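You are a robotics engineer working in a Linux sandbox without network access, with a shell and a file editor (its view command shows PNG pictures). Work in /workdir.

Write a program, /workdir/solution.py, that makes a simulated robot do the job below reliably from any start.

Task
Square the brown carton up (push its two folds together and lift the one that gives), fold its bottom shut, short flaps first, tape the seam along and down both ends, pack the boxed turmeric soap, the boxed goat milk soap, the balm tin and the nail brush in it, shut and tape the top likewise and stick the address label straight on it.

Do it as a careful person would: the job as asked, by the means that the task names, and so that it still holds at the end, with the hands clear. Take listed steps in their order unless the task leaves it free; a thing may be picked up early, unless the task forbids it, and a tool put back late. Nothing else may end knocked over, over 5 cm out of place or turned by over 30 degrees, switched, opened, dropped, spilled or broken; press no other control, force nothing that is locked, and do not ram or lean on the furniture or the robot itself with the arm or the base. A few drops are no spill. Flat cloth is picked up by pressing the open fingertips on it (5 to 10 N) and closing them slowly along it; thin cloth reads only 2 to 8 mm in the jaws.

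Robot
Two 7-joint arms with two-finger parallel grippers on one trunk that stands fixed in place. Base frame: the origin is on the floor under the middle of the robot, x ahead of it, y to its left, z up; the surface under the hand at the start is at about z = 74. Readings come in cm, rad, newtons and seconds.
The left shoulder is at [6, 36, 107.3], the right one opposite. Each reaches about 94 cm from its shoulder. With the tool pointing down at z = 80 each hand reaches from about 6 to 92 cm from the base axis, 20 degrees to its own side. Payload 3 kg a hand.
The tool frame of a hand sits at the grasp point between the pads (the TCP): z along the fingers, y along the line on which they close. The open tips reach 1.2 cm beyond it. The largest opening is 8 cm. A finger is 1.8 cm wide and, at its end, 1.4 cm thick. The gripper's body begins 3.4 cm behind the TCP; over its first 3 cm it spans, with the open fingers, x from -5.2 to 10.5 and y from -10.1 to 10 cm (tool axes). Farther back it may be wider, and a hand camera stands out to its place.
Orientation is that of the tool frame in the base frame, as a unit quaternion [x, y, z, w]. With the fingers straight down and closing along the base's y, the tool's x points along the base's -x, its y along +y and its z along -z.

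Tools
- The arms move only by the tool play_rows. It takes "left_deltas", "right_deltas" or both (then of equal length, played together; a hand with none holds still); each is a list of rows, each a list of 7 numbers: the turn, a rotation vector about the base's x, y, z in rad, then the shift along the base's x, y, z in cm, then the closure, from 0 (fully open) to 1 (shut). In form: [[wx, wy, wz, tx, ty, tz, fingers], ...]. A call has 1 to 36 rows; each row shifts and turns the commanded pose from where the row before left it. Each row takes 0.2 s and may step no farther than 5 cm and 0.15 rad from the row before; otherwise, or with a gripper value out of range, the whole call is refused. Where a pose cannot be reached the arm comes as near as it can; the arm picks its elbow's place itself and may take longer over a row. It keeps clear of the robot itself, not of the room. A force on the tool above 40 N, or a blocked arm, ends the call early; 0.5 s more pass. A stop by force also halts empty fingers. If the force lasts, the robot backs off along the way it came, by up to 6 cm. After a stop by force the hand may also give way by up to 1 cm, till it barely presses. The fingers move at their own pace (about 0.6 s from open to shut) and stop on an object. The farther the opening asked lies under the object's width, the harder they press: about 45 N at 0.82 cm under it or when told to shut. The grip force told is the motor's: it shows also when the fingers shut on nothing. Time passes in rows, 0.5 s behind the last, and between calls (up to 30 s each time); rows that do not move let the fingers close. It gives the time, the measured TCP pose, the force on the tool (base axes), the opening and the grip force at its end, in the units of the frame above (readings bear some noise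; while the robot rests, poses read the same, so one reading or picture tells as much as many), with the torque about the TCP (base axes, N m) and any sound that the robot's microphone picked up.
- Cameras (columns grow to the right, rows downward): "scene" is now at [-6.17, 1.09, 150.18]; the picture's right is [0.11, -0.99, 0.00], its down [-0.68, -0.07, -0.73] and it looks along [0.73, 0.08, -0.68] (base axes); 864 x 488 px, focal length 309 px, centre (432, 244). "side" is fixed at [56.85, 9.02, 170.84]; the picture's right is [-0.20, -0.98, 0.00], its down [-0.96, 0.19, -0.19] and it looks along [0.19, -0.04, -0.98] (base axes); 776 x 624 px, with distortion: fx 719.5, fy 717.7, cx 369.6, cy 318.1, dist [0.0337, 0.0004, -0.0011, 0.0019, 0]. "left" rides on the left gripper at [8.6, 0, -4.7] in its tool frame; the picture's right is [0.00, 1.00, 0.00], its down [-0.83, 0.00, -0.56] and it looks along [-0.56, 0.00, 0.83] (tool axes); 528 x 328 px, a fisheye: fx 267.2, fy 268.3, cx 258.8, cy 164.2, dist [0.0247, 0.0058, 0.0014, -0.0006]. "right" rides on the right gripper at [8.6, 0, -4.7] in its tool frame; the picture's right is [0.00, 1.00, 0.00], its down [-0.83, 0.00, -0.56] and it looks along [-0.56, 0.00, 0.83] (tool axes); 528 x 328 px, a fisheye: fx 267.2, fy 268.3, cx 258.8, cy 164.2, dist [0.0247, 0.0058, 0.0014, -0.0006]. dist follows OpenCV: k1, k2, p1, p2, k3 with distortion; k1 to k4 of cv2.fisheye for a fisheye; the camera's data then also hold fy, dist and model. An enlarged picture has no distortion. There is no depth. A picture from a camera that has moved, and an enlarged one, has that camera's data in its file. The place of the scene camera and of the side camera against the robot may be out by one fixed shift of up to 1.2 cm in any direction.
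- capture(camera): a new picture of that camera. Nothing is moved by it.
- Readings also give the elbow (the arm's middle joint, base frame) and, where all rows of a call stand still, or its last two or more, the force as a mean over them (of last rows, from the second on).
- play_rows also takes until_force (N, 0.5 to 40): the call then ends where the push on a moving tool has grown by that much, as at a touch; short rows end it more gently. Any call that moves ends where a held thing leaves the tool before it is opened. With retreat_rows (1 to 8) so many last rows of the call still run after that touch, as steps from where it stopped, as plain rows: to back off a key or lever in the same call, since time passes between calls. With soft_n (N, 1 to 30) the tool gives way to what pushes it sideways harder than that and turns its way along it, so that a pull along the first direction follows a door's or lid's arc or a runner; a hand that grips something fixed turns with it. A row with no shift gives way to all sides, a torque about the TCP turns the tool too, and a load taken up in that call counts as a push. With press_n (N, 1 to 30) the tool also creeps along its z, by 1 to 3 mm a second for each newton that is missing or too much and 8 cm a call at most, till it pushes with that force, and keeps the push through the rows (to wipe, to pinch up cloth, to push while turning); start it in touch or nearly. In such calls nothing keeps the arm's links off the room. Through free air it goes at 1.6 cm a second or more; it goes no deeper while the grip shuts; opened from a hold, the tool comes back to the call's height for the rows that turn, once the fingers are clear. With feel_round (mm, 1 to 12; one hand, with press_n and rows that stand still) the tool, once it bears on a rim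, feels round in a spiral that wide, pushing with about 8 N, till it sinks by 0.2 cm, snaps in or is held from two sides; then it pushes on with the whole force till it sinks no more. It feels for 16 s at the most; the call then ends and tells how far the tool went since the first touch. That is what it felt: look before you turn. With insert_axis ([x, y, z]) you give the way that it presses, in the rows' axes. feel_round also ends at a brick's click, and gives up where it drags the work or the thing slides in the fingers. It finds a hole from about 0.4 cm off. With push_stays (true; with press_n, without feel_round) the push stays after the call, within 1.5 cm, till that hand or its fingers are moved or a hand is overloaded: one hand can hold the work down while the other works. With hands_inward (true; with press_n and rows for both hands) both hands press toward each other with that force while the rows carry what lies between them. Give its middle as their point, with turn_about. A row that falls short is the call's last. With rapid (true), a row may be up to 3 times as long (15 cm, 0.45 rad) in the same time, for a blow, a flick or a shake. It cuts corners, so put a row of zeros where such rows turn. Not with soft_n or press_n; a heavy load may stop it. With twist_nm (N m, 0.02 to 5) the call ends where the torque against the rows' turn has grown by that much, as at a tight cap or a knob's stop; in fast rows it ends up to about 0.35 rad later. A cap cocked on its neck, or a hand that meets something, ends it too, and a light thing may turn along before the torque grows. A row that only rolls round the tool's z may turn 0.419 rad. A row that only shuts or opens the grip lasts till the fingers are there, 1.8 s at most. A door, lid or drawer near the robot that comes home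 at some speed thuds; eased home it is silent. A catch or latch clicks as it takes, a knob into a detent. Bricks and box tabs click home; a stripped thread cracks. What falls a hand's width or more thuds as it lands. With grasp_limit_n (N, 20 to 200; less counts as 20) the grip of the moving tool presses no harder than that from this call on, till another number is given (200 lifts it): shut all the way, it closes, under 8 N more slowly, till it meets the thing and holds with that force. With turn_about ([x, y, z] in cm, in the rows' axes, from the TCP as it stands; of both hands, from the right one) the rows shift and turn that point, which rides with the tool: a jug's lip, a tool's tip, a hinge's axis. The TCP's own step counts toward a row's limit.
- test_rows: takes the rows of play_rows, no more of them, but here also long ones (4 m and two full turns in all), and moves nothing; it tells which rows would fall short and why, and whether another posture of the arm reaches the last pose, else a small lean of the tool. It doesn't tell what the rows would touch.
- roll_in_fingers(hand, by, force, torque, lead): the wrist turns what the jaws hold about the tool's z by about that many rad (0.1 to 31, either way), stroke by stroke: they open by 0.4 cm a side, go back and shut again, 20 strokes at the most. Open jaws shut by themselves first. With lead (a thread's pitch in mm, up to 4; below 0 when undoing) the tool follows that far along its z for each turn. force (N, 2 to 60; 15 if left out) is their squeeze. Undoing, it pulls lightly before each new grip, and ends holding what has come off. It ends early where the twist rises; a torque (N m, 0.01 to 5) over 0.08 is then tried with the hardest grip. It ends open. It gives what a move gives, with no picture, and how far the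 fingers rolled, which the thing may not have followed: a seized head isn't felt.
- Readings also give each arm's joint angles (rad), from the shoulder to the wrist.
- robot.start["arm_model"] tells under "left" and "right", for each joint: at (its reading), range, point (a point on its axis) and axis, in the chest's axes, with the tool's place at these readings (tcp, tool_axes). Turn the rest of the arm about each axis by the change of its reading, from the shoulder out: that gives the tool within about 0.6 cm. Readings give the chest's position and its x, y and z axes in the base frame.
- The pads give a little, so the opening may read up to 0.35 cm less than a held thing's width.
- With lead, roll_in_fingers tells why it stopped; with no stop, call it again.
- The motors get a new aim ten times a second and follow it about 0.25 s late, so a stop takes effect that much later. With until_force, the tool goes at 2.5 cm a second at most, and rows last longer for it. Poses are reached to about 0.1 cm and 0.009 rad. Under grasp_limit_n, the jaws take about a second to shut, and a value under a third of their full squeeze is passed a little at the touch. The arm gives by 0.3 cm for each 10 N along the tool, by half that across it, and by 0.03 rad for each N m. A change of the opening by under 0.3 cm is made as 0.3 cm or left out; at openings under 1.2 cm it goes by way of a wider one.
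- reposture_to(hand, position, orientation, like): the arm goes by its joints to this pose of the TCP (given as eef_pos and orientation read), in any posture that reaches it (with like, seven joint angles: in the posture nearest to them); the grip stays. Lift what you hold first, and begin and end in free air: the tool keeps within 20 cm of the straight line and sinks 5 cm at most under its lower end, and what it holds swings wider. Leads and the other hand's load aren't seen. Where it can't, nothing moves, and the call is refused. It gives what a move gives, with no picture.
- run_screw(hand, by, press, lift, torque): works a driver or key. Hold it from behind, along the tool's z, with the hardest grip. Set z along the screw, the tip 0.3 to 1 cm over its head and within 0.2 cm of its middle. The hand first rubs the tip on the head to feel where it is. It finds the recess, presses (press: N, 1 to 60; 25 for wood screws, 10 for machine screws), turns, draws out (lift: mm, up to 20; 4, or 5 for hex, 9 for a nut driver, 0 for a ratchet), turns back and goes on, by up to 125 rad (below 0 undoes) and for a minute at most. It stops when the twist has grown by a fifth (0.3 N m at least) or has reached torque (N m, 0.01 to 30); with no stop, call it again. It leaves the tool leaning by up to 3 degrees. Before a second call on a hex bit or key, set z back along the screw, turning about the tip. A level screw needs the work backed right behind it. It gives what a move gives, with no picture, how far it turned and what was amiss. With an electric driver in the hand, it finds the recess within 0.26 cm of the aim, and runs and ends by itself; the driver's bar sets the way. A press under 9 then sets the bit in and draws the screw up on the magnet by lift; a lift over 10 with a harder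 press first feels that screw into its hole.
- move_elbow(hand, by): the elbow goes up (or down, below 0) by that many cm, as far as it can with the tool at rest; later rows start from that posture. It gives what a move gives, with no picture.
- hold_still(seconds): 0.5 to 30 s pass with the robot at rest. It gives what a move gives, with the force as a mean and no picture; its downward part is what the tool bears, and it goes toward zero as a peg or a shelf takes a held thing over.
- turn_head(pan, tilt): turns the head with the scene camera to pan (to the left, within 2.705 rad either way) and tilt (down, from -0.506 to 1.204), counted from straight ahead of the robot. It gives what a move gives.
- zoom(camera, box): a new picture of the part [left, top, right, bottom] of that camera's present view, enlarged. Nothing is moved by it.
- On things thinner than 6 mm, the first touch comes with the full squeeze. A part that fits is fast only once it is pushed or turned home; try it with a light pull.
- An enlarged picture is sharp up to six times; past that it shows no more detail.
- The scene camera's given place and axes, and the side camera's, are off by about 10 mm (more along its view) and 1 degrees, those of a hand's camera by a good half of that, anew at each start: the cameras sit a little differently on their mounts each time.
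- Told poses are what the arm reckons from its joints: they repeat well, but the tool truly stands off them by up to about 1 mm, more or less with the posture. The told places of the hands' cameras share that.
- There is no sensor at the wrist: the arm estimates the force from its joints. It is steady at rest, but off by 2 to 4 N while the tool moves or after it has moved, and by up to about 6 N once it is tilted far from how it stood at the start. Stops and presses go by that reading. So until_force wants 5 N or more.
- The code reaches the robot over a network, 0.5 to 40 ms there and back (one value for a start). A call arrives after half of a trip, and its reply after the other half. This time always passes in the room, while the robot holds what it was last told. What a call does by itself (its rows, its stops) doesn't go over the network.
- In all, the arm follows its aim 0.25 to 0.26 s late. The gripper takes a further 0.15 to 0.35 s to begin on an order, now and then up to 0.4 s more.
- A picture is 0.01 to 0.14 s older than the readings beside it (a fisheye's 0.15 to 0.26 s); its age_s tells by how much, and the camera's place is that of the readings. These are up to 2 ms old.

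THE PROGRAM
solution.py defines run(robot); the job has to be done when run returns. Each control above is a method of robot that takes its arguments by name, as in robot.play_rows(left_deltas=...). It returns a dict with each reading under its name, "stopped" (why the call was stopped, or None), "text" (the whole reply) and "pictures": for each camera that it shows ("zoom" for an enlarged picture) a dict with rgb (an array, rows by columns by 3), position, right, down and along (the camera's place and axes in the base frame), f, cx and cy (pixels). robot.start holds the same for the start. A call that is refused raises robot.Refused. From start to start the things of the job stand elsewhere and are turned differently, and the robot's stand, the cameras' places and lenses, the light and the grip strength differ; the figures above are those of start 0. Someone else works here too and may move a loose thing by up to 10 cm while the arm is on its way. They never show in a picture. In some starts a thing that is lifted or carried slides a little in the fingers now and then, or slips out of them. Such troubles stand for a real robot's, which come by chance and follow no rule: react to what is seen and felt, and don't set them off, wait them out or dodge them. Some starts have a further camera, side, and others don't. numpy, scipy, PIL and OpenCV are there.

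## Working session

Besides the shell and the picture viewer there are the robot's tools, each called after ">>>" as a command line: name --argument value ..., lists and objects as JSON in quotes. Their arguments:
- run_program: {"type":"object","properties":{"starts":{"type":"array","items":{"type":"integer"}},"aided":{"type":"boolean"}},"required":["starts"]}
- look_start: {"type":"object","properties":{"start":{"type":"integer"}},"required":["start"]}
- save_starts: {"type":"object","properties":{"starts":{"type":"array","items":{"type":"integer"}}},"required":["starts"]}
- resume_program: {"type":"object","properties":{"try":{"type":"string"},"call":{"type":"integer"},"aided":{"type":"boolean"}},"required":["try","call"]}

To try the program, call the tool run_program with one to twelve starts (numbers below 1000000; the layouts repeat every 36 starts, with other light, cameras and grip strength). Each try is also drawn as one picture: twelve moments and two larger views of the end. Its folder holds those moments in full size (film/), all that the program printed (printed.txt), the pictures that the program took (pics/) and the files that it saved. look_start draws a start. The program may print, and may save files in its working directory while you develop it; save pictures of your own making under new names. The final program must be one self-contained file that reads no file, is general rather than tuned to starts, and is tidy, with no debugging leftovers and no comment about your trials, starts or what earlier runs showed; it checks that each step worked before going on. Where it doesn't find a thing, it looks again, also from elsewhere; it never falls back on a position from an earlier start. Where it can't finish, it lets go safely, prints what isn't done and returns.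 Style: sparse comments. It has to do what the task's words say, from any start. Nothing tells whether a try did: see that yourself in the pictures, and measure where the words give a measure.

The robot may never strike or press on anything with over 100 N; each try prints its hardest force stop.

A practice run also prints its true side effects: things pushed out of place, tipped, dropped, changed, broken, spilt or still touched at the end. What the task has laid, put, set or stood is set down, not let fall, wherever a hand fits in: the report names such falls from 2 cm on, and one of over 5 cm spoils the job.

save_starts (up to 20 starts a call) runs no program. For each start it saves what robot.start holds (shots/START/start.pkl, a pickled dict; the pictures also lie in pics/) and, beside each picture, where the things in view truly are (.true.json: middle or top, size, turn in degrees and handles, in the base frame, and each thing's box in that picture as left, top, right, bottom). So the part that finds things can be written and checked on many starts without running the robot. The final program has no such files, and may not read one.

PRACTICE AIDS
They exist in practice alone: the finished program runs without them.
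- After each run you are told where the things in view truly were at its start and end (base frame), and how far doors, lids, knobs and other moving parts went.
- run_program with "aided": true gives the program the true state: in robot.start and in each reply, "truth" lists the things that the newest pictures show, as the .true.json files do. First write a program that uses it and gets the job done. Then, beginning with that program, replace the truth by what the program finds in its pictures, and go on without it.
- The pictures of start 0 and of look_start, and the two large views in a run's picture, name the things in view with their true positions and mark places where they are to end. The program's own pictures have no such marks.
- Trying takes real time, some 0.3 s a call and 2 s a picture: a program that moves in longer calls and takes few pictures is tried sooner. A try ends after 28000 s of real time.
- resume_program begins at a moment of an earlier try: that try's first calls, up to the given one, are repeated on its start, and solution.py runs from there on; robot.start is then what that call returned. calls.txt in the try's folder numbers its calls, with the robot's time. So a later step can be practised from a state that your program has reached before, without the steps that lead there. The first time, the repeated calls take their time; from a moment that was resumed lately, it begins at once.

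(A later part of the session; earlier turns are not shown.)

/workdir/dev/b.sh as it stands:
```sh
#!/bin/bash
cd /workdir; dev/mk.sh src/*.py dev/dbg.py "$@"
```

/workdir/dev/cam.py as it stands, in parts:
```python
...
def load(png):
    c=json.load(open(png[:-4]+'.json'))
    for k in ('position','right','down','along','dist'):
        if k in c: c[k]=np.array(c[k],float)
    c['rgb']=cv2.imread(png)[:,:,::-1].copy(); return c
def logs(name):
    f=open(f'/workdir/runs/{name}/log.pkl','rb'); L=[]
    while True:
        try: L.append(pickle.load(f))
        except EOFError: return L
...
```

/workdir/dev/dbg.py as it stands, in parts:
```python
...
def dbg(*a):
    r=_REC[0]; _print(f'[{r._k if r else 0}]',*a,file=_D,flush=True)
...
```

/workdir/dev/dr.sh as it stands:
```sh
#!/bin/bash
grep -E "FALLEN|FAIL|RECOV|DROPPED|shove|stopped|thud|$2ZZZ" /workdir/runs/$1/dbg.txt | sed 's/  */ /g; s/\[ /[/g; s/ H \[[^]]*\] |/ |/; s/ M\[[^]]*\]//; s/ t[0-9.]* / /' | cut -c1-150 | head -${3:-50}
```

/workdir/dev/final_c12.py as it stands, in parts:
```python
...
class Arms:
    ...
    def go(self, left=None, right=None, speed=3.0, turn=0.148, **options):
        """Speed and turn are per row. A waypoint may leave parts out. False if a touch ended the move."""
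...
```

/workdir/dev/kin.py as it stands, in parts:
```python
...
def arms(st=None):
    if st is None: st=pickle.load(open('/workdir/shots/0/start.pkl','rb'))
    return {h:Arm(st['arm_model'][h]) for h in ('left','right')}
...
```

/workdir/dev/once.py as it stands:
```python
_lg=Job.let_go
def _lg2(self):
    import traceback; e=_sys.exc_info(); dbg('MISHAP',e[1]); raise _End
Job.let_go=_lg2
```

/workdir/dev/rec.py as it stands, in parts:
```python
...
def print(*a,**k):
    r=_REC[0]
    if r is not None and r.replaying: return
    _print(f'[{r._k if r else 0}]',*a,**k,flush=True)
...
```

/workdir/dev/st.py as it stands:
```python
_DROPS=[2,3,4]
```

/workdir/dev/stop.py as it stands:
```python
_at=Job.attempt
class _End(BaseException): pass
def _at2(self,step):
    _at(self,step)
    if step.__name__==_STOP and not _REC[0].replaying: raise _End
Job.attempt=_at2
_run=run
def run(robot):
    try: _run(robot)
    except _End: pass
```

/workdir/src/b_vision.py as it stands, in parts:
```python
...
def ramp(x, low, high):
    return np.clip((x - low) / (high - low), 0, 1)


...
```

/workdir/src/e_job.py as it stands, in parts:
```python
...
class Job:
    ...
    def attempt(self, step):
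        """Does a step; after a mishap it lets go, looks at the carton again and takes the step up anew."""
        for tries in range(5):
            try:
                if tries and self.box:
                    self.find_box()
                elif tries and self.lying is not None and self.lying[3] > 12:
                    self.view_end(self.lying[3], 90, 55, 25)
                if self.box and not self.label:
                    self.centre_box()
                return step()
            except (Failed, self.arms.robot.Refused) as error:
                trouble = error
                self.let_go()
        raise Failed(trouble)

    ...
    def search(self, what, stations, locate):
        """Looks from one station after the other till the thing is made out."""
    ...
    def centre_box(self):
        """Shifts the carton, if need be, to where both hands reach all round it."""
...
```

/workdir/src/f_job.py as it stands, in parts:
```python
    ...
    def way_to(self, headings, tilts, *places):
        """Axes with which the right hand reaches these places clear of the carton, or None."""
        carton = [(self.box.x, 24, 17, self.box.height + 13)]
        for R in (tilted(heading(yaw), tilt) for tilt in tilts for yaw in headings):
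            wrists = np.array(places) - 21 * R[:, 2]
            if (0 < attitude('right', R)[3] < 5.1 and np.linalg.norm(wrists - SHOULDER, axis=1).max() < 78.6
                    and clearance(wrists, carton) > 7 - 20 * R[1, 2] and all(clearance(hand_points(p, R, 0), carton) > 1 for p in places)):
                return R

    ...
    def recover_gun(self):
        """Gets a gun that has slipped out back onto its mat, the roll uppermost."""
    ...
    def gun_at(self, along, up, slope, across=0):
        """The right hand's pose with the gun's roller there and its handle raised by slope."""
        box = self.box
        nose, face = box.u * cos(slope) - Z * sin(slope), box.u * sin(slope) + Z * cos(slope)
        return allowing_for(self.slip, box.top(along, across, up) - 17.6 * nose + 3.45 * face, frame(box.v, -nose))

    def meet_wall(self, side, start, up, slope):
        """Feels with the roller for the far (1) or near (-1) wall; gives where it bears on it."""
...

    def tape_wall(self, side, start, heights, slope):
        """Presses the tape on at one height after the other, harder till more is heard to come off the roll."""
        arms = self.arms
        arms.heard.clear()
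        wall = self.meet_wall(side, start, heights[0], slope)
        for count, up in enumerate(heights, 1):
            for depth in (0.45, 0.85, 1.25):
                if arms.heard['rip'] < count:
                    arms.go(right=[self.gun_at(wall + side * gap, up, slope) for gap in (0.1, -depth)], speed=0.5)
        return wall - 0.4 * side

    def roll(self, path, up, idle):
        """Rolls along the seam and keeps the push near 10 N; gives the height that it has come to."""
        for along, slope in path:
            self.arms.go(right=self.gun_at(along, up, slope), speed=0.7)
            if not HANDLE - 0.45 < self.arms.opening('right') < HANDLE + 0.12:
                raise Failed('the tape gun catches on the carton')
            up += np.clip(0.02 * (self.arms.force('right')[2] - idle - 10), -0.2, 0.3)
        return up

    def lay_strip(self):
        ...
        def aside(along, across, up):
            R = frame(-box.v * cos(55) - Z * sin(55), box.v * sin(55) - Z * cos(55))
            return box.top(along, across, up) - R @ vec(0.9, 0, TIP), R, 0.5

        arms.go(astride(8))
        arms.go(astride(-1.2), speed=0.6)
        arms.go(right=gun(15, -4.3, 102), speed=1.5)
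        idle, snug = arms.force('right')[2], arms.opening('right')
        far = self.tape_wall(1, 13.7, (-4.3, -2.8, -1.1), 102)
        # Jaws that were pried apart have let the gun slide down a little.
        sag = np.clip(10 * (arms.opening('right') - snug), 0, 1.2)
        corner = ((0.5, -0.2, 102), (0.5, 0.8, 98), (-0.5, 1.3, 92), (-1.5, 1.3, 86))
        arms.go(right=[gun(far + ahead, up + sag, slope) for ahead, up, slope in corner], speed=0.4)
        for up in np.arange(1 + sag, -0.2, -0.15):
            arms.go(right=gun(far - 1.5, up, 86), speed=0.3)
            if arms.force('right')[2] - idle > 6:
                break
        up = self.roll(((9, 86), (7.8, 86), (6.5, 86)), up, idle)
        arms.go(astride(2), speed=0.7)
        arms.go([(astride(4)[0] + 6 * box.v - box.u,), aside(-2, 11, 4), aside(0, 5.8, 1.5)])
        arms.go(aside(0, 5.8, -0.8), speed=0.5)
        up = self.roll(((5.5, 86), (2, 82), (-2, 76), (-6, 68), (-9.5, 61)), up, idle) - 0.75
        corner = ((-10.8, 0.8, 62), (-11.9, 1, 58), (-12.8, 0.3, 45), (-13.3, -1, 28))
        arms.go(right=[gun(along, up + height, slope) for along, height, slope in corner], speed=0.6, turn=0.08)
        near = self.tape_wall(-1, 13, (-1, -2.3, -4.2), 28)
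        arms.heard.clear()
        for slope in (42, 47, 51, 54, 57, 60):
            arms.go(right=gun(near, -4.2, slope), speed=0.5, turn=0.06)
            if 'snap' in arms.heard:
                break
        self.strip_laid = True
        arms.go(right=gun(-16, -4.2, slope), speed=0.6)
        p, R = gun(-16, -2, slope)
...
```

```bash
cd /workdir && python3 - <<'E'
import sys; sys.path.insert(0,'dev')
import cam,kin,numpy as np
np.set_printoptions(precision=1,suppress=True,linewidth=200)
for run,i in (('099_start151',171),('108_start151',282),('103_start151',196)):
    L=cam.logs(run); A=kin.arms(L[0])['right']; r=L[i][2]; q=np.array(r['right_joint angles'])
    t,R,P,Ax=A.fk(q); print(run,'tcp',t,'z',R[:,2].round(2).tolist(),'x',R[:,0].round(2).tolist(),'q',q); print('   pts',P[3:].ravel(),'ax5',Ax[5].round(2).tolist())
E
```

```text
099_start151 tcp [ 82.8 -22.5  76.7] z [-0.0, 0.0, -1.0] x [0.95, -0.3, -0.0] q [ 0.   1.2  0.3  0.9 -0.3  1.  -2.5]
   pts [ 38.3 -33.1 110.8  74.4 -25.   97.5  74.4 -25.   97.5  82.8 -22.5  86.7] ax5 [-0.28, 0.96, 0.0]
108_start151 tcp [ 85.8 -28.9  79.3] z [0.18, -0.25, -0.95] x [0.48, -0.82, 0.31] q [ 0.4  1.2 -0.5  1.   0.2  0.8 -2. ]
   pts [ 36.9 -26.3 111.8  73.5 -24.8  97.7  73.5 -24.8  97.7  84.  -26.3  88.8] ax5 [-0.09, 0.96, -0.27]
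103_start151 tcp [ 85.1 -42.   76.8] z [0.26, -0.16, -0.95] x [0.81, -0.5, 0.3] q [-0.2  1.1  0.2  1.2 -0.5  0.6 -2.3]
   pts [ 37.5 -40.3 114.6  71.4 -41.1  94.6  71.4 -41.1  94.6  82.4 -40.5  86.3] ax5 [-0.22, 0.95, -0.22]
```

```bash
cd /workdir && sed -i 's/axis=1).max() < 78.6/axis=1).max() < 80.3/' src/f_job.py && dev/b.sh dev/st.py dev/drop.py @110_start151 253
```

```text
(no output)
```

>>> resume_program --try "110_start151" --call 253 --aided true

```text
start 151: the program ran to its end; ended at 644 s after 125 calls; force stops 0; side effects: none; picture: runs/113_start151/film.png
truly, at the start (base frame, cm): brown carton middle [68.8, -0.1, 74.2], turned -81.0 degrees; boxed turmeric soap middle [62.3, 24.5, 75.8], turned -90.0 degrees; brown carton inside top [64.7, -0.7, 81.8], turned -81.0 degrees; boxed goat milk soap middle [62.9, 36.5, 75.8], turned -86.0 degrees; balm tin middle [72.2, 23.5, 75.8], turned -93.0 degrees; nail brush middle [73.3, 35.5, 75.9], turned -99.0 degrees; address label middle [84.9, 23.3, 81.5], turned -97.0 degrees; brown carton left bottom flap middle [60.2, 2.2, 74.8], turned to 0.0 degrees (shut 90.0, open 0.0); brown carton front bottom flap middle [60.3, -1.4, 74.2], turned to 0.0 degrees (shut 90.0, open 0.0); brown carton back bottom flap middle [62.6, -16.2, 75.1], turned to 0.0 degrees (shut 90.0, open 0.0); brown carton left wall middle [68.3, 3.4, 74.8], turned to 2.0 degrees (shut 90.0, open 0.0); goods mat middle [67.8, 30.2, 74.2], turned -93.0 degrees; brown carton back wall middle [71.1, -14.9, 75.1], turned to 178.0 degrees (shut 90.0, open 0.0); brown carton left top flap middle [76.5, 4.7, 74.8], turned to 0.0 degrees (shut 90.0, open 0.0); brown carton front top flap middle [77.4,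 1.2, 74.2], turned to 0.0 degrees (shut 90.0, open 0.0); brown carton back top flap middle [79.7, -13.6, 75.1], turned to 0.0 degrees (shut 90.0, open 0.0)
truly, at the end (base frame, cm): brown carton middle [59.8, 6.4, 86.4], turned 132.0 degrees; boxed turmeric soap middle [62.3, 24.5, 75.8], turned -90.0 degrees; brown carton inside top [54.1, 1.3, 90.6], turned 132.0 degrees; boxed goat milk soap middle [62.9, 36.5, 75.8], turned -86.0 degrees; balm tin middle [72.2, 23.5, 75.8], turned -93.0 degrees; nail brush middle [73.3, 35.5, 75.9], turned -99.0 degrees; address label middle [84.9, 23.3, 81.5], turned -97.0 degrees; brown carton right bottom flap middle [48.8, 7.0, 90.7], turned to 92.5 degrees (shut 90.0, open 0.0); brown carton front bottom flap middle [57.6, 4.5, 93.6], turned to 51.3 degrees (shut 90.0, open 0.0); brown carton right wall middle [46.4, 9.9, 86.4], turned to 87.4 degrees (shut 90.0, open 0.0); tape mat middle [74.9, -39.8, 74.2], turned -92.0 degrees; goods mat middle [67.8, 30.2, 74.2], turned -93.0 degrees; brown carton back bottom flap middle [50.1, -1.4, 93.6], turned to 50.4 degrees (shut 90.0, open 0.0); brown carton right top flap middle [46.4, 9.9, 78.2], turned to -0.0 degrees (shut 90.0, open 0.0); brown carton front top flap middle [59.8, 6.4, 77.8], turned to 0.9 degrees (shut 90.0, open 0.0); red tape gun middle [80.6, -13.6, 79.1], turned -179.0 degrees
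truly, parts that move: brown carton left bottom flap turns from 90 (shut) to 0 (open) degrees: 0 at the start, 0 to 93.5 on the way, 93.4 at the end; brown carton front bottom flap turns from 90 (shut) to 0 (open) degrees: 0 at the start, 0 to 51.4 on the way, 51.3 at the end; brown carton back bottom flap turns from 90 (shut) to 0 (open) degrees: 0 at the start, 0 to 50.5 on the way, 50.4 at the end; brown carton left wall turns from 90 (shut) to 0 (open) degrees: 2 at the start, 2 to 89.3 on the way, 87.4 at the end; brown carton back wall turns from 90 (shut) to 0 (open) degrees: 178 at the start, 90.7 to 178 on the way, 90.7 at the end; brown carton left top flap turns from 90 (shut) to 0 (open) degrees: 0 at the start, 0 to 1.4 on the way, 1.4 at the end; brown carton front top flap turns from 90 (shut) to 0 (open) degrees: 0 at the start, 0 to 0.9 on the way, 0.9 at the end; brown carton back top flap turns from 90 (shut) to 0 (open) degrees: 0 at the start, 0 to 0.9 on the way, 0.9 at the end
```

```bash
cd /workdir && dev/dr.sh 113_start151 | grep -v "go shove\|go dangle.*changed"; grep "dangle_gun" runs/113_start151/dbg.txt | sed 's/  */ /g; s/go dangle_gun:[0-9]* t[0-9.]* r//; s/M\[.*\]//' | cut -c1-50 | sed -n 6,19p
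```

```text
[253] DROPPED None
[267] FALLEN [86.47 -23.17 165.95 74.88 22.68 91.15] False | TRUE H[81. -21.9 77.2] C-H[-9. 2.3 1.7] yaw 166.0 tilt 90
[297] FALLEN [58.43 -39.61 359.39 75.44 22.83 92.45] False | TRUE H[63.7 -39.6 77.7] C-H[9.4 0. 1.7] yaw 0.0 tilt 90
[310] FALLEN [58.43 -46.54 339.62 77.08 2.7 -2.46] True | TRUE H[63.8 -48.5 77.4] C-H[9.4 -1.9 -0.1] yaw -22.0 tilt 3
[324] RECOVERED None
[336] DROPPED 2
[350] FALLEN [95.74 -13.48 180.01 75.95 19.53 91.85] False | TRUE H[90.1 -13.4 77.8] C-H[-9.5 -0.2 1.3] yaw -179.0 tilt 90
[350] FAIL the tape gun lies out of reach
[350] MISHAP the tape gun lies out of reach ['take_gun:1208', 'recover_gun:1195', 'shove:1156'] None
[362] FALLEN [95.76 -13.44 179.79 75.9 19.55 91.55] False | TRUE H[90.1 -13.4 77.8] C-H[-9.5 -0.2 1.3] yaw -179.0 tilt 90
[362] FAIL the tape gun lies out of reach
[362] MISHAP the tape gun lies out of reach ['take_gun:1208', 'recover_gun:1195', 'shove:1156'] None
[374] FALLEN [95.73 -13.47 179.72 75.9 19.57 91.76] False | TRUE H[90.1 -13.4 77.8] C-H[-9.5 -0.2 1.3] yaw -179.0 tilt 90
[374] FAIL the tape gun lies out of reach
[374] MISHAP the tape gun lies out of reach ['take_gun:1208', 'recover_gun:1195', 'shove:1156'] None
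[273]  [ 78.02 -39.75 107.43] F[-3 -1 -6] w3.4 
[274]  [ 78.09 -39.73 98.53] F[-4 0 -5] w3.4  >> s
[275]  [ 76.75 -39.6 97.94] F[-2 0 0] w3.4 
[276]  [ 74.39 -39.64 96.9 ] F[-1 0 -2] w3.4 
[277]  [ 72.2 -39.54 95.79] F[0 0 0] w3.4 
[278]  [ 70.06 -39.57 94.68] F[-3 1 7] w3.4 
[279]  [ 68.03 -39.55 93.34] F[-6 0 10] w3.4 
[280]  [ 66.06 -39.59 91.67] F[-11 1 14] w3.4 
[281]  [ 64.39 -39.64 89.61] F[-5 1 7] w3.4 
[282]  [ 63. -39.6 87.36] F[-7 0 7] w3.4 
[283]  [ 61.89 -39.6 85.04] F[-4 0 4] w3.4 
[284]  [ 61.14 -39.58 82.55] F[-3 1 2] w3.4 
[285]  [ 60.71 -39.65 80. ] F[-5 0 3] w3.4 
[286]  [ 60.54 -39.63 77.52] F[-4 0 2] w3.4 
```

```bash
cd /workdir && python3 - <<'E'
s=open('src/e_job.py').read()
s=s.replace('''                if self.box and not self.label:
                    self.centre_box()''','''                if tries % 2 and 'right' in self.lost:
                    self.recover_gun()
                if self.box and not self.label:
                    self.centre_box()''')
open('src/e_job.py','w').write(s)
E
sed -n '/^_ff=/,/^Job.find_fallen_gun/p' dev/drop.py > /tmp/ff.py; (sed -n 1,4p dev/drop.py; cat /tmp/ff.py) > dev/fallen.py; dev/b.sh dev/fallen.py; cat dev/sum.sh; python3 - <<'E'
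import sys,glob; sys.path.insert(0,'dev')
import pickle,re
g={}
for d in sorted(glob.glob('runs/0[78]*_start*')+glob.glob('runs/090_*')):
    try: t=open(d+'/calls.txt').read()
    except: continue
print(open('runs/090_start145/calls.txt').read()[:200])
E
ls runs/090_start145
```

```text
#!/bin/bash
# sum.sh RUNPREFIX : one-line state and mishaps per try
for d in /workdir/runs/$1*; do echo "== $(basename $d): $(grep DONE $d/dbg.txt | tail -1) | $(tail -1 $d/printed.txt | cut -c1-90)"; grep -E "MISHAP|False|leant|thud|left the" $d/dbg.txt | sed -e 's/  */ /g; s/ go / /; s/(the readings.*//' | cut -c1-${2:-210} | head -${3:-8}; done
1 1.6 s play_rows
2 2.6 s hold_still
3 2.7 s capture
4 5.1 s play_rows
5 6.1 s hold_still
6 6.2 s capture
7 8.0 s play_rows
8 9.7 s play_rows
9 10.8 s hold_still
10 10.8 s capture
11 10.9 s capture
12
calls.txt
film.png
printed.txt
solution.py
```

>>> run_program --starts '[143,151]' --aided true

```text
start 143: the program ran to its end; ended at 937 s after 577 calls; force stops 0; side effects: none; picture: runs/114_start143/film.png
truly, at the start (base frame, cm): brown carton middle [71.6, 3.0, 74.2], turned -90.0 degrees; boxed turmeric soap middle [61.8, 23.0, 75.8], turned -87.0 degrees; brown carton inside top [67.3, 3.0, 81.8], turned -90.0 degrees; boxed goat milk soap middle [61.8, 35.0, 75.8], turned -83.0 degrees; balm tin middle [71.8, 22.5, 75.8], turned -90.0 degrees; nail brush middle [72.2, 34.5, 75.9], turned -96.0 degrees; address label middle [85.4, 24.5, 81.5], turned -90.0 degrees; brown carton back bottom flap middle [62.9, -12.0, 75.1], turned to 0.0 degrees (shut 90.0, open 0.0); brown carton right bottom flap middle [63.3, -15.5, 74.4], turned to -0.0 degrees (shut 90.0, open 0.0); brown carton back wall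 middle [71.6, -12.0, 75.1], turned to 178.0 degrees (shut 90.0, open 0.0); goods mat middle [67.0, 29.0, 74.2], turned -90.0 degrees; brown carton front bottom flap middle [62.9, 3.0, 74.2], turned to 0.0 degrees (shut 90.0, open 0.0); brown carton left bottom flap middle [63.3, 6.5, 74.8], turned to 0.0 degrees (shut 90.0, open 0.0); brown carton back top flap middle [80.2, -12.0, 75.1], turned to 0.0 degrees (shut 90.0, open 0.0); red tape gun middle [73.4, -36.6, 77.4], turned 10.0 degrees; brown carton left wall middle [71.6, 6.5, 74.8], turned to 2.0 degrees (shut 90.0, open 0.0)
truly, at the end (base frame, cm): brown carton middle [67.1, 1.8, 79.0], turned -18.0 degrees; boxed turmeric soap middle [64.1, -8.2, 75.6], turned 72.0 degrees; brown carton inside top [64.8, -5.6, 74.8], turned -18.0 degrees; boxed goat milk soap middle [63.8, -8.9, 78.2], turned -108.0 degrees; balm tin middle [66.2, -1.6, 75.6], turned -30.0 degrees; nail brush middle [64.2, -7.6, 81.0], turned -108.0 degrees; address label middle [65.7, -1.9, 84.0], turned -108.0 degrees; brown carton back top flap middle [63.8, -9.3, 83.8], turned to 90.3 degrees (shut 90.0, open 0.0); brown carton front top flap middle [65.9, -1.9, 83.8], turned to 90.5 degrees (shut 90.0, open 0.0); brown carton right top flap middle [71.9, -7.9, 83.3], turned to 92.2 degrees (shut 90.0, open 0.0); brown carton left top flap middle [57.9, -3.3, 83.2], turned to 93.5 degrees (shut 90.0, open 0.0); brown carton back wall middle [62.7, -13.0, 79.0], turned to 91.1 degrees (shut 90.0, open 0.0); brown carton left wall middle [54.2, -2.2, 79.0], turned to 88.9 degrees (shut 90.0, open 0.0); brown carton right wall middle [75.5, -9.0, 79.0], turned to 88.9 degrees (shut 90.0, open 0.0); brown carton back bottom flap middle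 [63.8, -9.3, 74.2], turned to 90.0 degrees (shut 90.0, open 0.0); brown carton front bottom flap middle [65.9, -1.9, 74.2], turned to 90.0 degrees (shut 90.0, open 0.0)
truly, parts that move: brown carton back bottom flap turns from 90 (shut) to 0 (open) degrees: 0 at the start, -1.9 to 90.4 on the way, 90 at the end; brown carton right bottom flap turns from 90 (shut) to 0 (open) degrees: -0 at the start, -0.5 to 157.3 on the way, 89.7 at the end; brown carton back wall turns from 90 (shut) to 0 (open) degrees: 178 at the start, 45.2 to 178 on the way, 91.1 at the end; brown carton front bottom flap turns from 90 (shut) to 0 (open) degrees: 0 at the start, 0 to 90.4 on the way, 90 at the end; brown carton left bottom flap turns from 90 (shut) to 0 (open) degrees: 0 at the start, 0 to 157 on the way, 89.7 at the end; brown carton back top flap turns from 90 (shut) to 0 (open) degrees: 0 at the start, -96 to 90.4 on the way, 90.3 at the end; brown carton left wall turns from 90 (shut) to 0 (open) degrees: 2 at the start, 2 to 134.8 on the way, 88.9 at the end; brown carton right wall turns from 90 (shut) to 0 (open) degrees: 2 at the start, 2 to 89.3 on the way, 88.9 at the end
[577] The carton is packed, taped and labelled.

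start 151: the program ran to its end; ended at 939 s after 567 calls; force stops 0; side effects: none; picture: runs/114_start151/film.png
truly, at the start (base frame, cm): brown carton middle [68.8, -0.1, 74.2], turned -81.0 degrees; boxed turmeric soap middle [62.3, 24.5, 75.8], turned -90.0 degrees; brown carton inside top [64.7, -0.7, 81.8], turned -81.0 degrees; boxed goat milk soap middle [62.9, 36.5, 75.8], turned -86.0 degrees; balm tin middle [72.2, 23.5, 75.8], turned -93.0 degrees; nail brush middle [73.3, 35.5, 75.9], turned -99.0 degrees; address label middle [84.9, 23.3, 81.5], turned -97.0 degrees; brown carton left bottom flap middle [60.2, 2.2, 74.8], turned to 0.0 degrees (shut 90.0, open 0.0); brown carton front bottom flap middle [60.3, -1.4, 74.2], turned to 0.0 degrees (shut 90.0, open 0.0); brown carton back bottom flap middle [62.6, -16.2, 75.1], turned to 0.0 degrees (shut 90.0, open 0.0); brown carton left wall middle [68.3, 3.4, 74.8], turned to 2.0 degrees (shut 90.0, open 0.0); goods mat middle [67.8, 30.2, 74.2], turned -93.0 degrees; brown carton back wall middle [71.1, -14.9, 75.1], turned to 178.0 degrees (shut 90.0, open 0.0); brown carton left top flap middle [76.5, 4.7, 74.8], turned to 0.0 degrees (shut 90.0, open 0.0); brown carton front top flap middle [77.4, 1.2, 74.2], turned to 0.0 degrees (shut 90.0, open 0.0); brown carton back top flap middle [79.7, -13.6, 75.1], turned to 0.0 degrees (shut 90.0, open 0.0)
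truly, at the end (base frame, cm): brown carton middle [67.9, 1.8, 79.0], turned -19.0 degrees; boxed turmeric soap middle [64.8, -8.0, 75.7], turned 71.0 degrees; brown carton inside top [65.4, -5.4, 74.8], turned -19.0 degrees; boxed goat milk soap middle [64.4, -8.8, 78.3], turned 71.0 degrees; balm tin middle [67.0, -1.3, 75.7], turned -25.0 degrees; nail brush middle [64.9, -7.4, 81.0], turned -109.0 degrees; address label middle [66.3, -1.8, 84.0], turned -109.0 degrees; brown carton back top flap middle [64.3, -9.2, 83.8], turned to 90.3 degrees (shut 90.0, open 0.0); brown carton front top flap middle [66.7, -1.8, 83.8], turned to 90.5 degrees (shut 90.0, open 0.0); brown carton right top flap middle [72.5, -7.8, 83.2], turned to 93.5 degrees (shut 90.0, open 0.0); brown carton left top flap middle [58.5, -3.1, 83.2], turned to 93.7 degrees (shut 90.0, open 0.0); brown carton back wall middle [63.1, -12.8, 79.0], turned to 90.5 degrees (shut 90.0, open 0.0); brown carton right wall middle [76.1, -9.0, 79.0], turned to 89.5 degrees (shut 90.0, open 0.0); brown carton left wall middle [54.9, -1.9, 79.0], turned to 89.5 degrees (shut 90.0, open 0.0); brown carton back bottom flap middle [64.3, -9.2, 74.2], turned to 90.0 degrees (shut 90.0, open 0.0); brown carton front bottom flap middle [66.7, -1.8, 74.2], turned to 90.0 degrees (shut 90.0, open 0.0)
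truly, parts that move: brown carton left bottom flap turns from 90 (shut) to 0 (open) degrees: 0 at the start, 0 to 159.2 on the way, 90.5 at the end; brown carton front bottom flap turns from 90 (shut) to 0 (open) degrees: 0 at the start, 0 to 90.5 on the way, 90 at the end; brown carton back bottom flap turns from 90 (shut) to 0 (open) degrees: 0 at the start, -1.9 to 90.5 on the way, 90 at the end; brown carton left wall turns from 90 (shut) to 0 (open) degrees: 2 at the start, 2 to 135 on the way, 89.5 at the end; brown carton back wall turns from 90 (shut) to 0 (open) degrees: 178 at the start, 45 to 178 on the way, 90.5 at the end; brown carton left top flap turns from 90 (shut) to 0 (open) degrees: 0 at the start, -18.2 to 155.6 on the way, 93.7 at the end; brown carton front top flap turns from 90 (shut) to 0 (open) degrees: 0 at the start, -96.2 to 90.6 on the way, 90.5 at the end; brown carton back top flap turns from 90 (shut) to 0 (open) degrees: 0 at the start, -97.5 to 90.4 on the way, 90.3 at the end
[567] The carton is packed, taped and labelled.
```

```bash
cd /workdir && dev/sum.sh 114 150 5; python3 - <<'E'
import sys,glob; sys.path.insert(0,'dev')
import cam,os,pickle
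out={}
for d in sorted(glob.glob('runs/0[6-9]*_start*')):
    s=d.split('start')[1]
    if s in out or not os.path.exists(d+'/dbg.txt') or not os.path.exists(d+'/log.pkl'): continue
    f=open(d+'/log.pkl','rb'); pickle.load(f); g=0
    for k in range(230):
        try: nm,kw,r=pickle.load(f)
        except Exception: break
        if isinstance(r,dict) and kw.get('grasp_limit_n')==200 and 'right_deltas' in kw: g=r['right_gripper_force']; break
    if g: out[s]=g
print(sorted((round(g),int(s)) for s,g in out.items()))
E
```

```text
== 114_start143: [577] DONE check_label 937.3 | [577] The carton is packed, taped and labelled.
== 114_start151: [567] DONE check_label 939.0 | [567] The carton is packed, taped and labelled.
[(20, 145), (23, 117), (24, 56), (25, 3), (25, 143), (26, 58), (28, 21), (28, 48), (29, 40), (30, 30), (31, 137), (31, 151), (36, 45), (38, 61), (39, 51), (40, 26), (40, 47)]
```

```bash
cd /workdir && for r in 114_start143 114_start151 094_start145; do echo == $r; grep -E "tape_wall|meet_wall" runs/$r/dbg.txt | awk '{k=$3; sub(/:.*/,"",k); if(k=="meet_wall"){ if(p!="meet_wall") printf "\n m"; else printf "m"} else { w=$0; sub(/.* w/,"",w); sub(/ .*/,"",w); f=$0; sub(/.*F\[ */,"",f); sub(/ .*/,"",f); printf " [%s w%s%s]",f,w,($0~/rip/?" rip":"")}; p=k}'; echo; done
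```

```text
== 114_start143

 mmmmmmm [4 w2.23 rip] [5 w2.23 rip] [6 w2.23 rip]
 mmmm [-3 w2.25 rip] [-4 w2.25 rip] [-2 w2.25 rip]
 mmmmmmm [6 w2.23 rip] [6 w2.23 rip] [6 w2.23 rip]
 mmmm [-2 w2.23 rip] [-2 w2.23 rip] [-2 w2.23 rip]
== 114_start151

 mmmmmmm [2 w2.21 rip] [3 w2.21 rip] [2 w2.21 rip]
 mmm [-8 w2.21 rip] [-9 w2.21 rip] [-9 w2.21 rip]
 mmmmmmmm [1 w2.21 rip] [2 w2.23 rip]
 mmmm [-11 w2.21] [-11 w2.28] [-12 w2.32] [-4 w2.32] [-6 w2.32 rip] [-9 w2.32 rip]
== 094_start145

 mmmmmmm [2 w2.23] [3 w2.27] [2 w2.31] [4 w2.32 rip] [4 w2.23] [4 w2.27] [5 w2.31] [3 w2.33] [4 w2.23] [4 w2.27] [4 w2.33] [4 w2.33]
 mmmmmmmmmmm
```

```bash
cd /workdir && cat > dev/strip.py <<'E'
import sys,re
for r in sys.argv[1:]:
    print('==',r); last=None; o=''
    for l in open(f'/workdir/runs/{r}/dbg.txt'):
        m=re.search(r'go (lay_strip|roll|tape_wall|meet_wall):(\d+) .*r \[([^\]]*)\] F\[([^\]]*)\] w([\d.]+) M\[([^\]]*)\](.*)',l)
        if m:
            k=m[1][0]+m[2][-2:]; p=[float(x) for x in m[3].split()]; F=m[4].split()
            if k!=last: o+=f'\n {k}:'
            last=k; h=re.search(r'heard: (.*)',m[7])
            o+=(f' {F[0]}' if k[0]=='m' else f' [{p[0]:.1f} z{p[2]:.1f} {F[0]},{F[2]} w{m[5][1:]}{" "+h[1].replace("rip","R").replace(", ","") if h else ""}]')+('!' if 'stopped' in m[7] else '')
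        elif re.search('MISHAP|TAPED|held_gun|UP ',l): o+='\n'+re.sub(' +',' ',l)[:110].rstrip(); last=None
    print(o)
E
python3 dev/strip.py 114_start143 | head -22; python3 dev/strip.py 094_start145
```

```text
== 114_start143

[165] SEE held_gun [-0.04 -0.04 0.18] 0.80 | TRUE [5.75 0.02 0.12] [-3.55 1.7 0.09] 80.0 90
 l89: [86.7 z103.7 1,-4 w.21]
 m49: 1 1 1 1 1 1 3
 t63: [83.8 z103.7 4,-4 w.23 R] [83.8 z105.2 5,-2 w.23 R] [83.7 z106.9 6,-3 w.23 R]
 l95: [77.7 z110.8 2,-4 w.21]
 l97: [77.7 z110.5 2,-3 w.21] [77.7 z110.5 2,2 w.21 R] [77.7 z110.5 2,6 w.21]
 r69: [76.5 z110.5 3,5 w.21 R] [75.3 z110.5 2,5 w.21] [74.1 z110.5 2,5 w.21 R] [73.1 z110.5 3,8 w.21] [68.6 z110.6 1,7 w.21 R] [63.0 z110.5 3,6 w.21 R] [56.9 z110.2 3,5 w.21 RR] [51.4 z109.5 2,5 w.21 R]
 l06: [39.7 z101.8 2,-4 w.21]
 m49: 1 1 -1 -2
 t63: [41.0 z101.7 -3,-3 w.25 R] [41.0 z100.5 -4,-3 w.25 R] [41.1 z98.6 -2,-4 w.25 R]
 l10: [44.1 z101.6 -1,-4 w.27] [45.3 z102.5 -2,-2 w.27 snap]
 l14: [41.3 z102.5 1,-4 w.27]
 l16: [41.8 z104.2 1,-3 w.25] [42.0 z104.7 2,-3 w.25] [42.0 z104.7 2,-4 w.25]
 l17: [64.0 z88.0 1,-4 w.21]
[227] TAPED 0.0 True
[227] TAPED -11.3 True
[227] TAPED 11.3 True
[471] SEE held_gun [-0.04 -0.11 0.46] 0.84 | TRUE [5.75 0.01 0.02] [-3.56 1.76 0.04] 21.0 90
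 l89: [85.8 z96.3 2,-3 w.21]
 m49: 3 2 2 3 3 4 5
== 094_start145

[165] SEE held_gun [-0.22 0.18 1.8 ] 0.81 | TRUE [ 5.72 0.02 -0.15] [-3.68 1.72 0.13] 79.0 92
 l82: [87.2 z103.9 0,-3 w.2]
 m42: 0 0 0 0 0 0 2
 t56: [84.2 z104.0 2,-3 w.23] [83.8 z103.9 3,-3 w.27] [83.4 z103.9 2,-2 w.31] [83.4 z103.9 4,-3 w.32 R] [84.2 z105.4 4,-4 w.23] [83.8 z105.5 4,-3 w.27] [83.5 z105.4 5,-3 w.31] [83.4 z105.3 3,-4 w.33] [84.2 z107.2 4,-3 w.23] [83.8 z107.1 4,-4 w.27] [83.4 z107.2 4,-3 w.33] [83.4 z107.1 4,-4 w.33]
 l88: [78.0 z112.0 1,-2 w.2]
 l90: [78.0 z111.7 0,-2 w.2] [78.0 z111.6 0,-3 w.2] [78.0 z111.6 0,1 w.2 snapR] [78.0 z111.6 0,4 w.2]
 r62: [76.8 z111.6 1,5 w.2 R] [75.7 z111.6 1,6 w.2] [74.4 z111.6 2,5 w.2 R] [73.5 z111.6 1,7 w.2] [68.8 z111.6 0,8 w.2 R] [63.2 z111.6 0,6 w.2 R] [57.0 z111.2 1,4 w.2 RR] [51.6 z110.5 0,4 w.2 R]
 l99: [39.9 z102.7 -1,-2 w.22 RR]
 m42: -3 -3 -4 -4 -4 -4 -4 -5 -4 -4 -4
[217] MISHAP the tape gun does not meet the wall
```

```bash
cd /workdir && python3 - <<'E'
s=open('src/f_job.py').read()
a=s.index("    def tape_wall"); b=s.index("    def roll(")
s=s[:a]+'''    def tape_wall(self, side, start, heights, slope):
        """Presses the tape on at one height after the other, deeper till more is heard to come off the roll."""
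        arms, depth = self.arms, 0.45
        deepest = np.interp(arms.reply['right_gripper_force'], (20, 27), (3, 1.2))
        arms.heard.clear()
        wall = self.meet_wall(side, start, heights[0], slope)
        for count, up in enumerate(heights, 1):
            if arms.heard['rip'] < count:
                arms.go(right=[self.gun_at(wall + side * gap, up, slope) for gap in (0.55 - depth, -depth)], speed=0.5)
            while arms.heard['rip'] < count and depth < deepest:
                depth += 0.4
                arms.go(right=self.gun_at(wall - side * depth, up, slope), speed=0.5)
        return wall - 0.4 * side

'''+s[b:]
s=s.replace('''        up = self.roll(((9, 86), (7.8, 86), (6.5, 86)), up, idle)
''','''        self.slip[0] -= up - 0.7
        up = self.roll(((9, 86), (7.8, 86), (6.5, 86)), 0.7, idle)
''')
s=s.replace("(-13.3, -1, 28))","(-13.3, -1, 28), (-13.3, -1, 10))").replace("(-1, -2.3, -4.2), 28)","(-1, -2.3, -4.2), 10)")
open('src/f_job.py','w').write(s)
E
echo "_STOP='tape'" > dev/st.py; dev/b.sh dev/st.py dev/stop.py dev/once.py @091_start145 148
```

```text
(no output)
```

>>> resume_program --try "091_start145" --call 148 --aided true

```text
start 145: the program ran to its end; ended at 370 s after 101 calls; force stops 0; side effects: none; picture: runs/115_start145/film.png
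truly, at the start (base frame, cm): brown carton middle [69.1, 3.4, 74.2], turned -98.0 degrees; boxed turmeric soap middle [61.9, 23.3, 75.8], turned -85.0 degrees; brown carton inside top [65.0, 4.0, 81.8], turned -98.0 degrees; boxed goat milk soap middle [61.4, 35.3, 75.8], turned -80.0 degrees; balm tin middle [71.9, 23.2, 75.8], turned -88.0 degrees; nail brush middle [71.8, 35.2, 75.9], turned -94.0 degrees; address label middle [85.9, 24.2, 81.5], turned -81.0 degrees; brown carton back bottom flap middle [58.5, -10.2, 75.1], turned to 0.0 degrees (shut 90.0, open 0.0); brown carton right bottom flap middle [58.4, -13.7, 74.4], turned to -0.0 degrees (shut 90.0, open 0.0); goods mat middle [66.8, 29.5, 74.2], turned -88.0 degrees; brown carton front bottom flap middle [60.6, 4.6, 74.2], turned to 0.0 degrees (shut 90.0, open 0.0); brown carton back wall middle [67.0, -11.4, 75.1], turned to 178.0 degrees (shut 90.0, open 0.0); brown carton left bottom flap middle [61.5, 8.1, 74.8], turned to 0.0 degrees (shut 90.0, open 0.0); brown carton left wall middle [69.6, 6.9, 74.8], turned to 2.0 degrees (shut 90.0, open 0.0); brown carton back top flap middle [75.6, -12.6, 75.1], turned to 0.0 degrees (shut 90.0, open 0.0); brown carton front top flap middle [77.7, 2.2, 74.2], turned to 0.0 degrees (shut 90.0, open 0.0)
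truly, at the end (base frame, cm): brown carton middle [68.5, 3.3, 86.4], turned 163.0 degrees; boxed turmeric soap middle [61.9, 23.3, 75.8], turned -85.0 degrees; brown carton inside top [66.3, -4.0, 90.6], turned 163.0 degrees; boxed goat milk soap middle [61.4, 35.3, 75.8], turned -80.0 degrees; balm tin middle [71.9, 23.2, 75.8], turned -88.0 degrees; nail brush middle [71.8, 35.2, 75.9], turned -94.0 degrees; address label middle [85.9, 24.2, 81.5], turned -81.0 degrees; brown carton front bottom flap middle [67.4, -0.3, 91.2], turned to 90.5 degrees (shut 90.0, open 0.0); brown carton back bottom flap middle [65.0, -7.7, 91.2], turned to 90.4 degrees (shut 90.0, open 0.0); brown carton right bottom flap middle [59.2, -1.9, 90.7], turned to 92.5 degrees (shut 90.0, open 0.0); brown carton left bottom flap middle [73.3, -6.1, 90.6], turned to 92.9 degrees (shut 90.0, open 0.0); brown carton back wall middle [63.9, -11.4, 86.4], turned to 90.5 degrees (shut 90.0, open 0.0); brown carton right wall middle [55.5, -0.8, 86.4], turned to 89.5 degrees (shut 90.0, open 0.0); brown carton left wall middle [76.9, -7.3, 86.4], turned to 89.5 degrees (shut 90.0, open 0.0); brown carton front top flap middle [68.5, 3.2, 77.8], turned to 2.0 degrees (shut 90.0, open 0.0); brown carton back top flap middle [63.9, -11.3, 77.8], turned to 0.5 degrees (shut 90.0, open 0.0)
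truly, parts that move: brown carton back bottom flap turns from 90 (shut) to 0 (open) degrees: 0 at the start, -1.9 to 90.5 on the way, 90.4 at the end; brown carton right bottom flap turns from 90 (shut) to 0 (open) degrees: -0 at the start, -0.5 to 157.4 on the way, 92.5 at the end; brown carton front bottom flap turns from 90 (shut) to 0 (open) degrees: 0 at the start, 0 to 90.5 on the way, 90.5 at the end; brown carton back wall turns from 90 (shut) to 0 (open) degrees: 178 at the start, 45.2 to 178 on the way, 90.5 at the end; brown carton left bottom flap turns from 90 (shut) to 0 (open) degrees: 0 at the start, 0 to 157.2 on the way, 92.9 at the end; brown carton left wall turns from 90 (shut) to 0 (open) degrees: 2 at the start, 2 to 134.8 on the way, 89.5 at the end; brown carton back top flap turns from 90 (shut) to 0 (open) degrees: 0 at the start, -0.3 to 1.4 on the way, 0.5 at the end; brown carton front top flap turns from 90 (shut) to 0 (open) degrees: 0 at the start, 0 to 2 on the way, 2 at the end
```

```bash
cd /workdir && python3 dev/strip.py 115_start145
```

```text
== 115_start145

[165] SEE held_gun [-0.19 0.21 1.57] 0.81 | TRUE [ 5.79 -0.02 -0.09] [-3.62 1.74 0.12] 65.0 91
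 l92: [87.1 z103.8 -1,-3 w.2]
 m49: 0 0 0 0 1 1 3
 t63: [84.1 z103.9 4,-4 w.22]
 t66: [83.7 z103.9 3,-4 w.27] [83.3 z103.9 3,-5 w.31] [83.0 z104.0 3,-4 w.35 R]
 t63: [83.0 z105.4 4,-4 w.34]
 t66: [82.6 z105.4 4,-4 w.39 R]
 t63: [82.6 z107.1 4,-4 w.39 R]
 l98: [78.0 z112.0 1,-3 w.2]
 l00: [78.0 z111.6 1,-3 w.2] [78.0 z111.5 0,-3 w.2] [78.0 z111.4 1,-3 w.2] [78.0 z111.2 1,-3 w.2] [78.0 z111.1 1,-3 w.2] [77.9 z110.9 0,-3 w.2] [78.0 z110.8 0,-3 w.2] [78.0 z110.8 0,1 w.2] [78.0 z110.8 0,5 w.2 R]
 r72: [76.7 z110.7 2,4 w.2 R] [75.6 z110.7 2,6 w.2] [74.4 z110.8 1,8 w.2 R] [73.4 z110.8 1,6 w.2] [68.8 z110.8 1,10 w.2 R] [63.2 z110.8 -1,7 w.2 R] [56.9 z110.4 -1,7 w.2 RR] [51.4 z109.8 -1,4 w.2 R]
 l10: [37.1 z97.2 -1,-3 w.2] [36.8 z96.8 -1,-3 w.2]
 m49: -1 -1 -2 -5 -6
 t63: [38.3 z95.6 -7,-3 w.31 R] [38.3 z93.8 -7,-2 w.31]
 t66: [38.7 z93.7 -7,-3 w.39] [39.0 z93.7 -7,-3 w.46] [39.4 z93.7 -7,-3 w.54] [39.8 z93.8 -7,-3 w.63] [40.2 z93.7 -8,-3 w.71] [40.5 z93.7 -8,-3 w.78] [40.9 z93.7 -8,-2 w.84]
 l14: [44.2 z101.9 -1,-2 w.62] [45.6 z102.8 -1,-2 w.57] [46.6 z103.5 0,-2 w.51] [47.4 z103.9 1,-1 w.48] [48.3 z104.3 0,-3 w.42] [49.1 z104.6 0,-4 w.38]
 l18: [44.9 z104.6 0,-4 w.38]
 l20: [45.5 z106.5 0,-3 w.34 snap] [45.6 z106.8 -1,-3 w.33] [45.6 z106.8 -1,-4 w.33]
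 l21: [64.0 z88.1 -1,-3 w.2]
[249] TAPED 0.0 True
[249] TAPED -11.3 True
[249] TAPED 11.3 True
```

```bash
cd /workdir && python3 - <<'E'
s=open('src/f_job.py').read()
s=s.replace('''    def tape_wall(self, side, start, heights, slope):''','''    def tape_wall(self, side, start, heights, slope, deepest):''')
s=s.replace('''        deepest = np.interp(arms.reply['right_gripper_force'], (20, 27), (3, 1.2))
''','')
s=s.replace('''        far = self.tape_wall(1, 13.7, (-4.3, -2.8, -1.1), 102)
''','''        # A weak grip gives way at the walls: it has to press deeper, or with less leverage.
        weak = 1 - ramp(arms.reply['right_gripper_force'], 22, 27)
        far = self.tape_wall(1, 13.7, (-4.3, -2.8, -1.1), 102, 1.2 + 1.8 * weak)
''')
s=s.replace("(-13.3, -1, 28), (-13.3, -1, 10))","(-13.3, -1, 28))").replace("(-1, -2.3, -4.2), 10)","(-1, -2.3, -4.2), 28 - 18 * weak, 1.2 - 0.5 * weak)")
open('src/f_job.py','w').write(s)
E
sed -n '/def meet_wall/,/def tape_wall/p' src/f_job.py | head -5; dev/b.sh dev/fallen.py
```

```text
    def meet_wall(self, side, start, up, slope):
        """Feels with the roller for the far (1) or near (-1) wall; gives where it bears on it."""
        arms, twists = self.arms, []
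        for along in np.arange(start, start - 2.6, -0.25):
            arms.go(right=self.gun_at(side * along, up, slope), speed=0.3)
```

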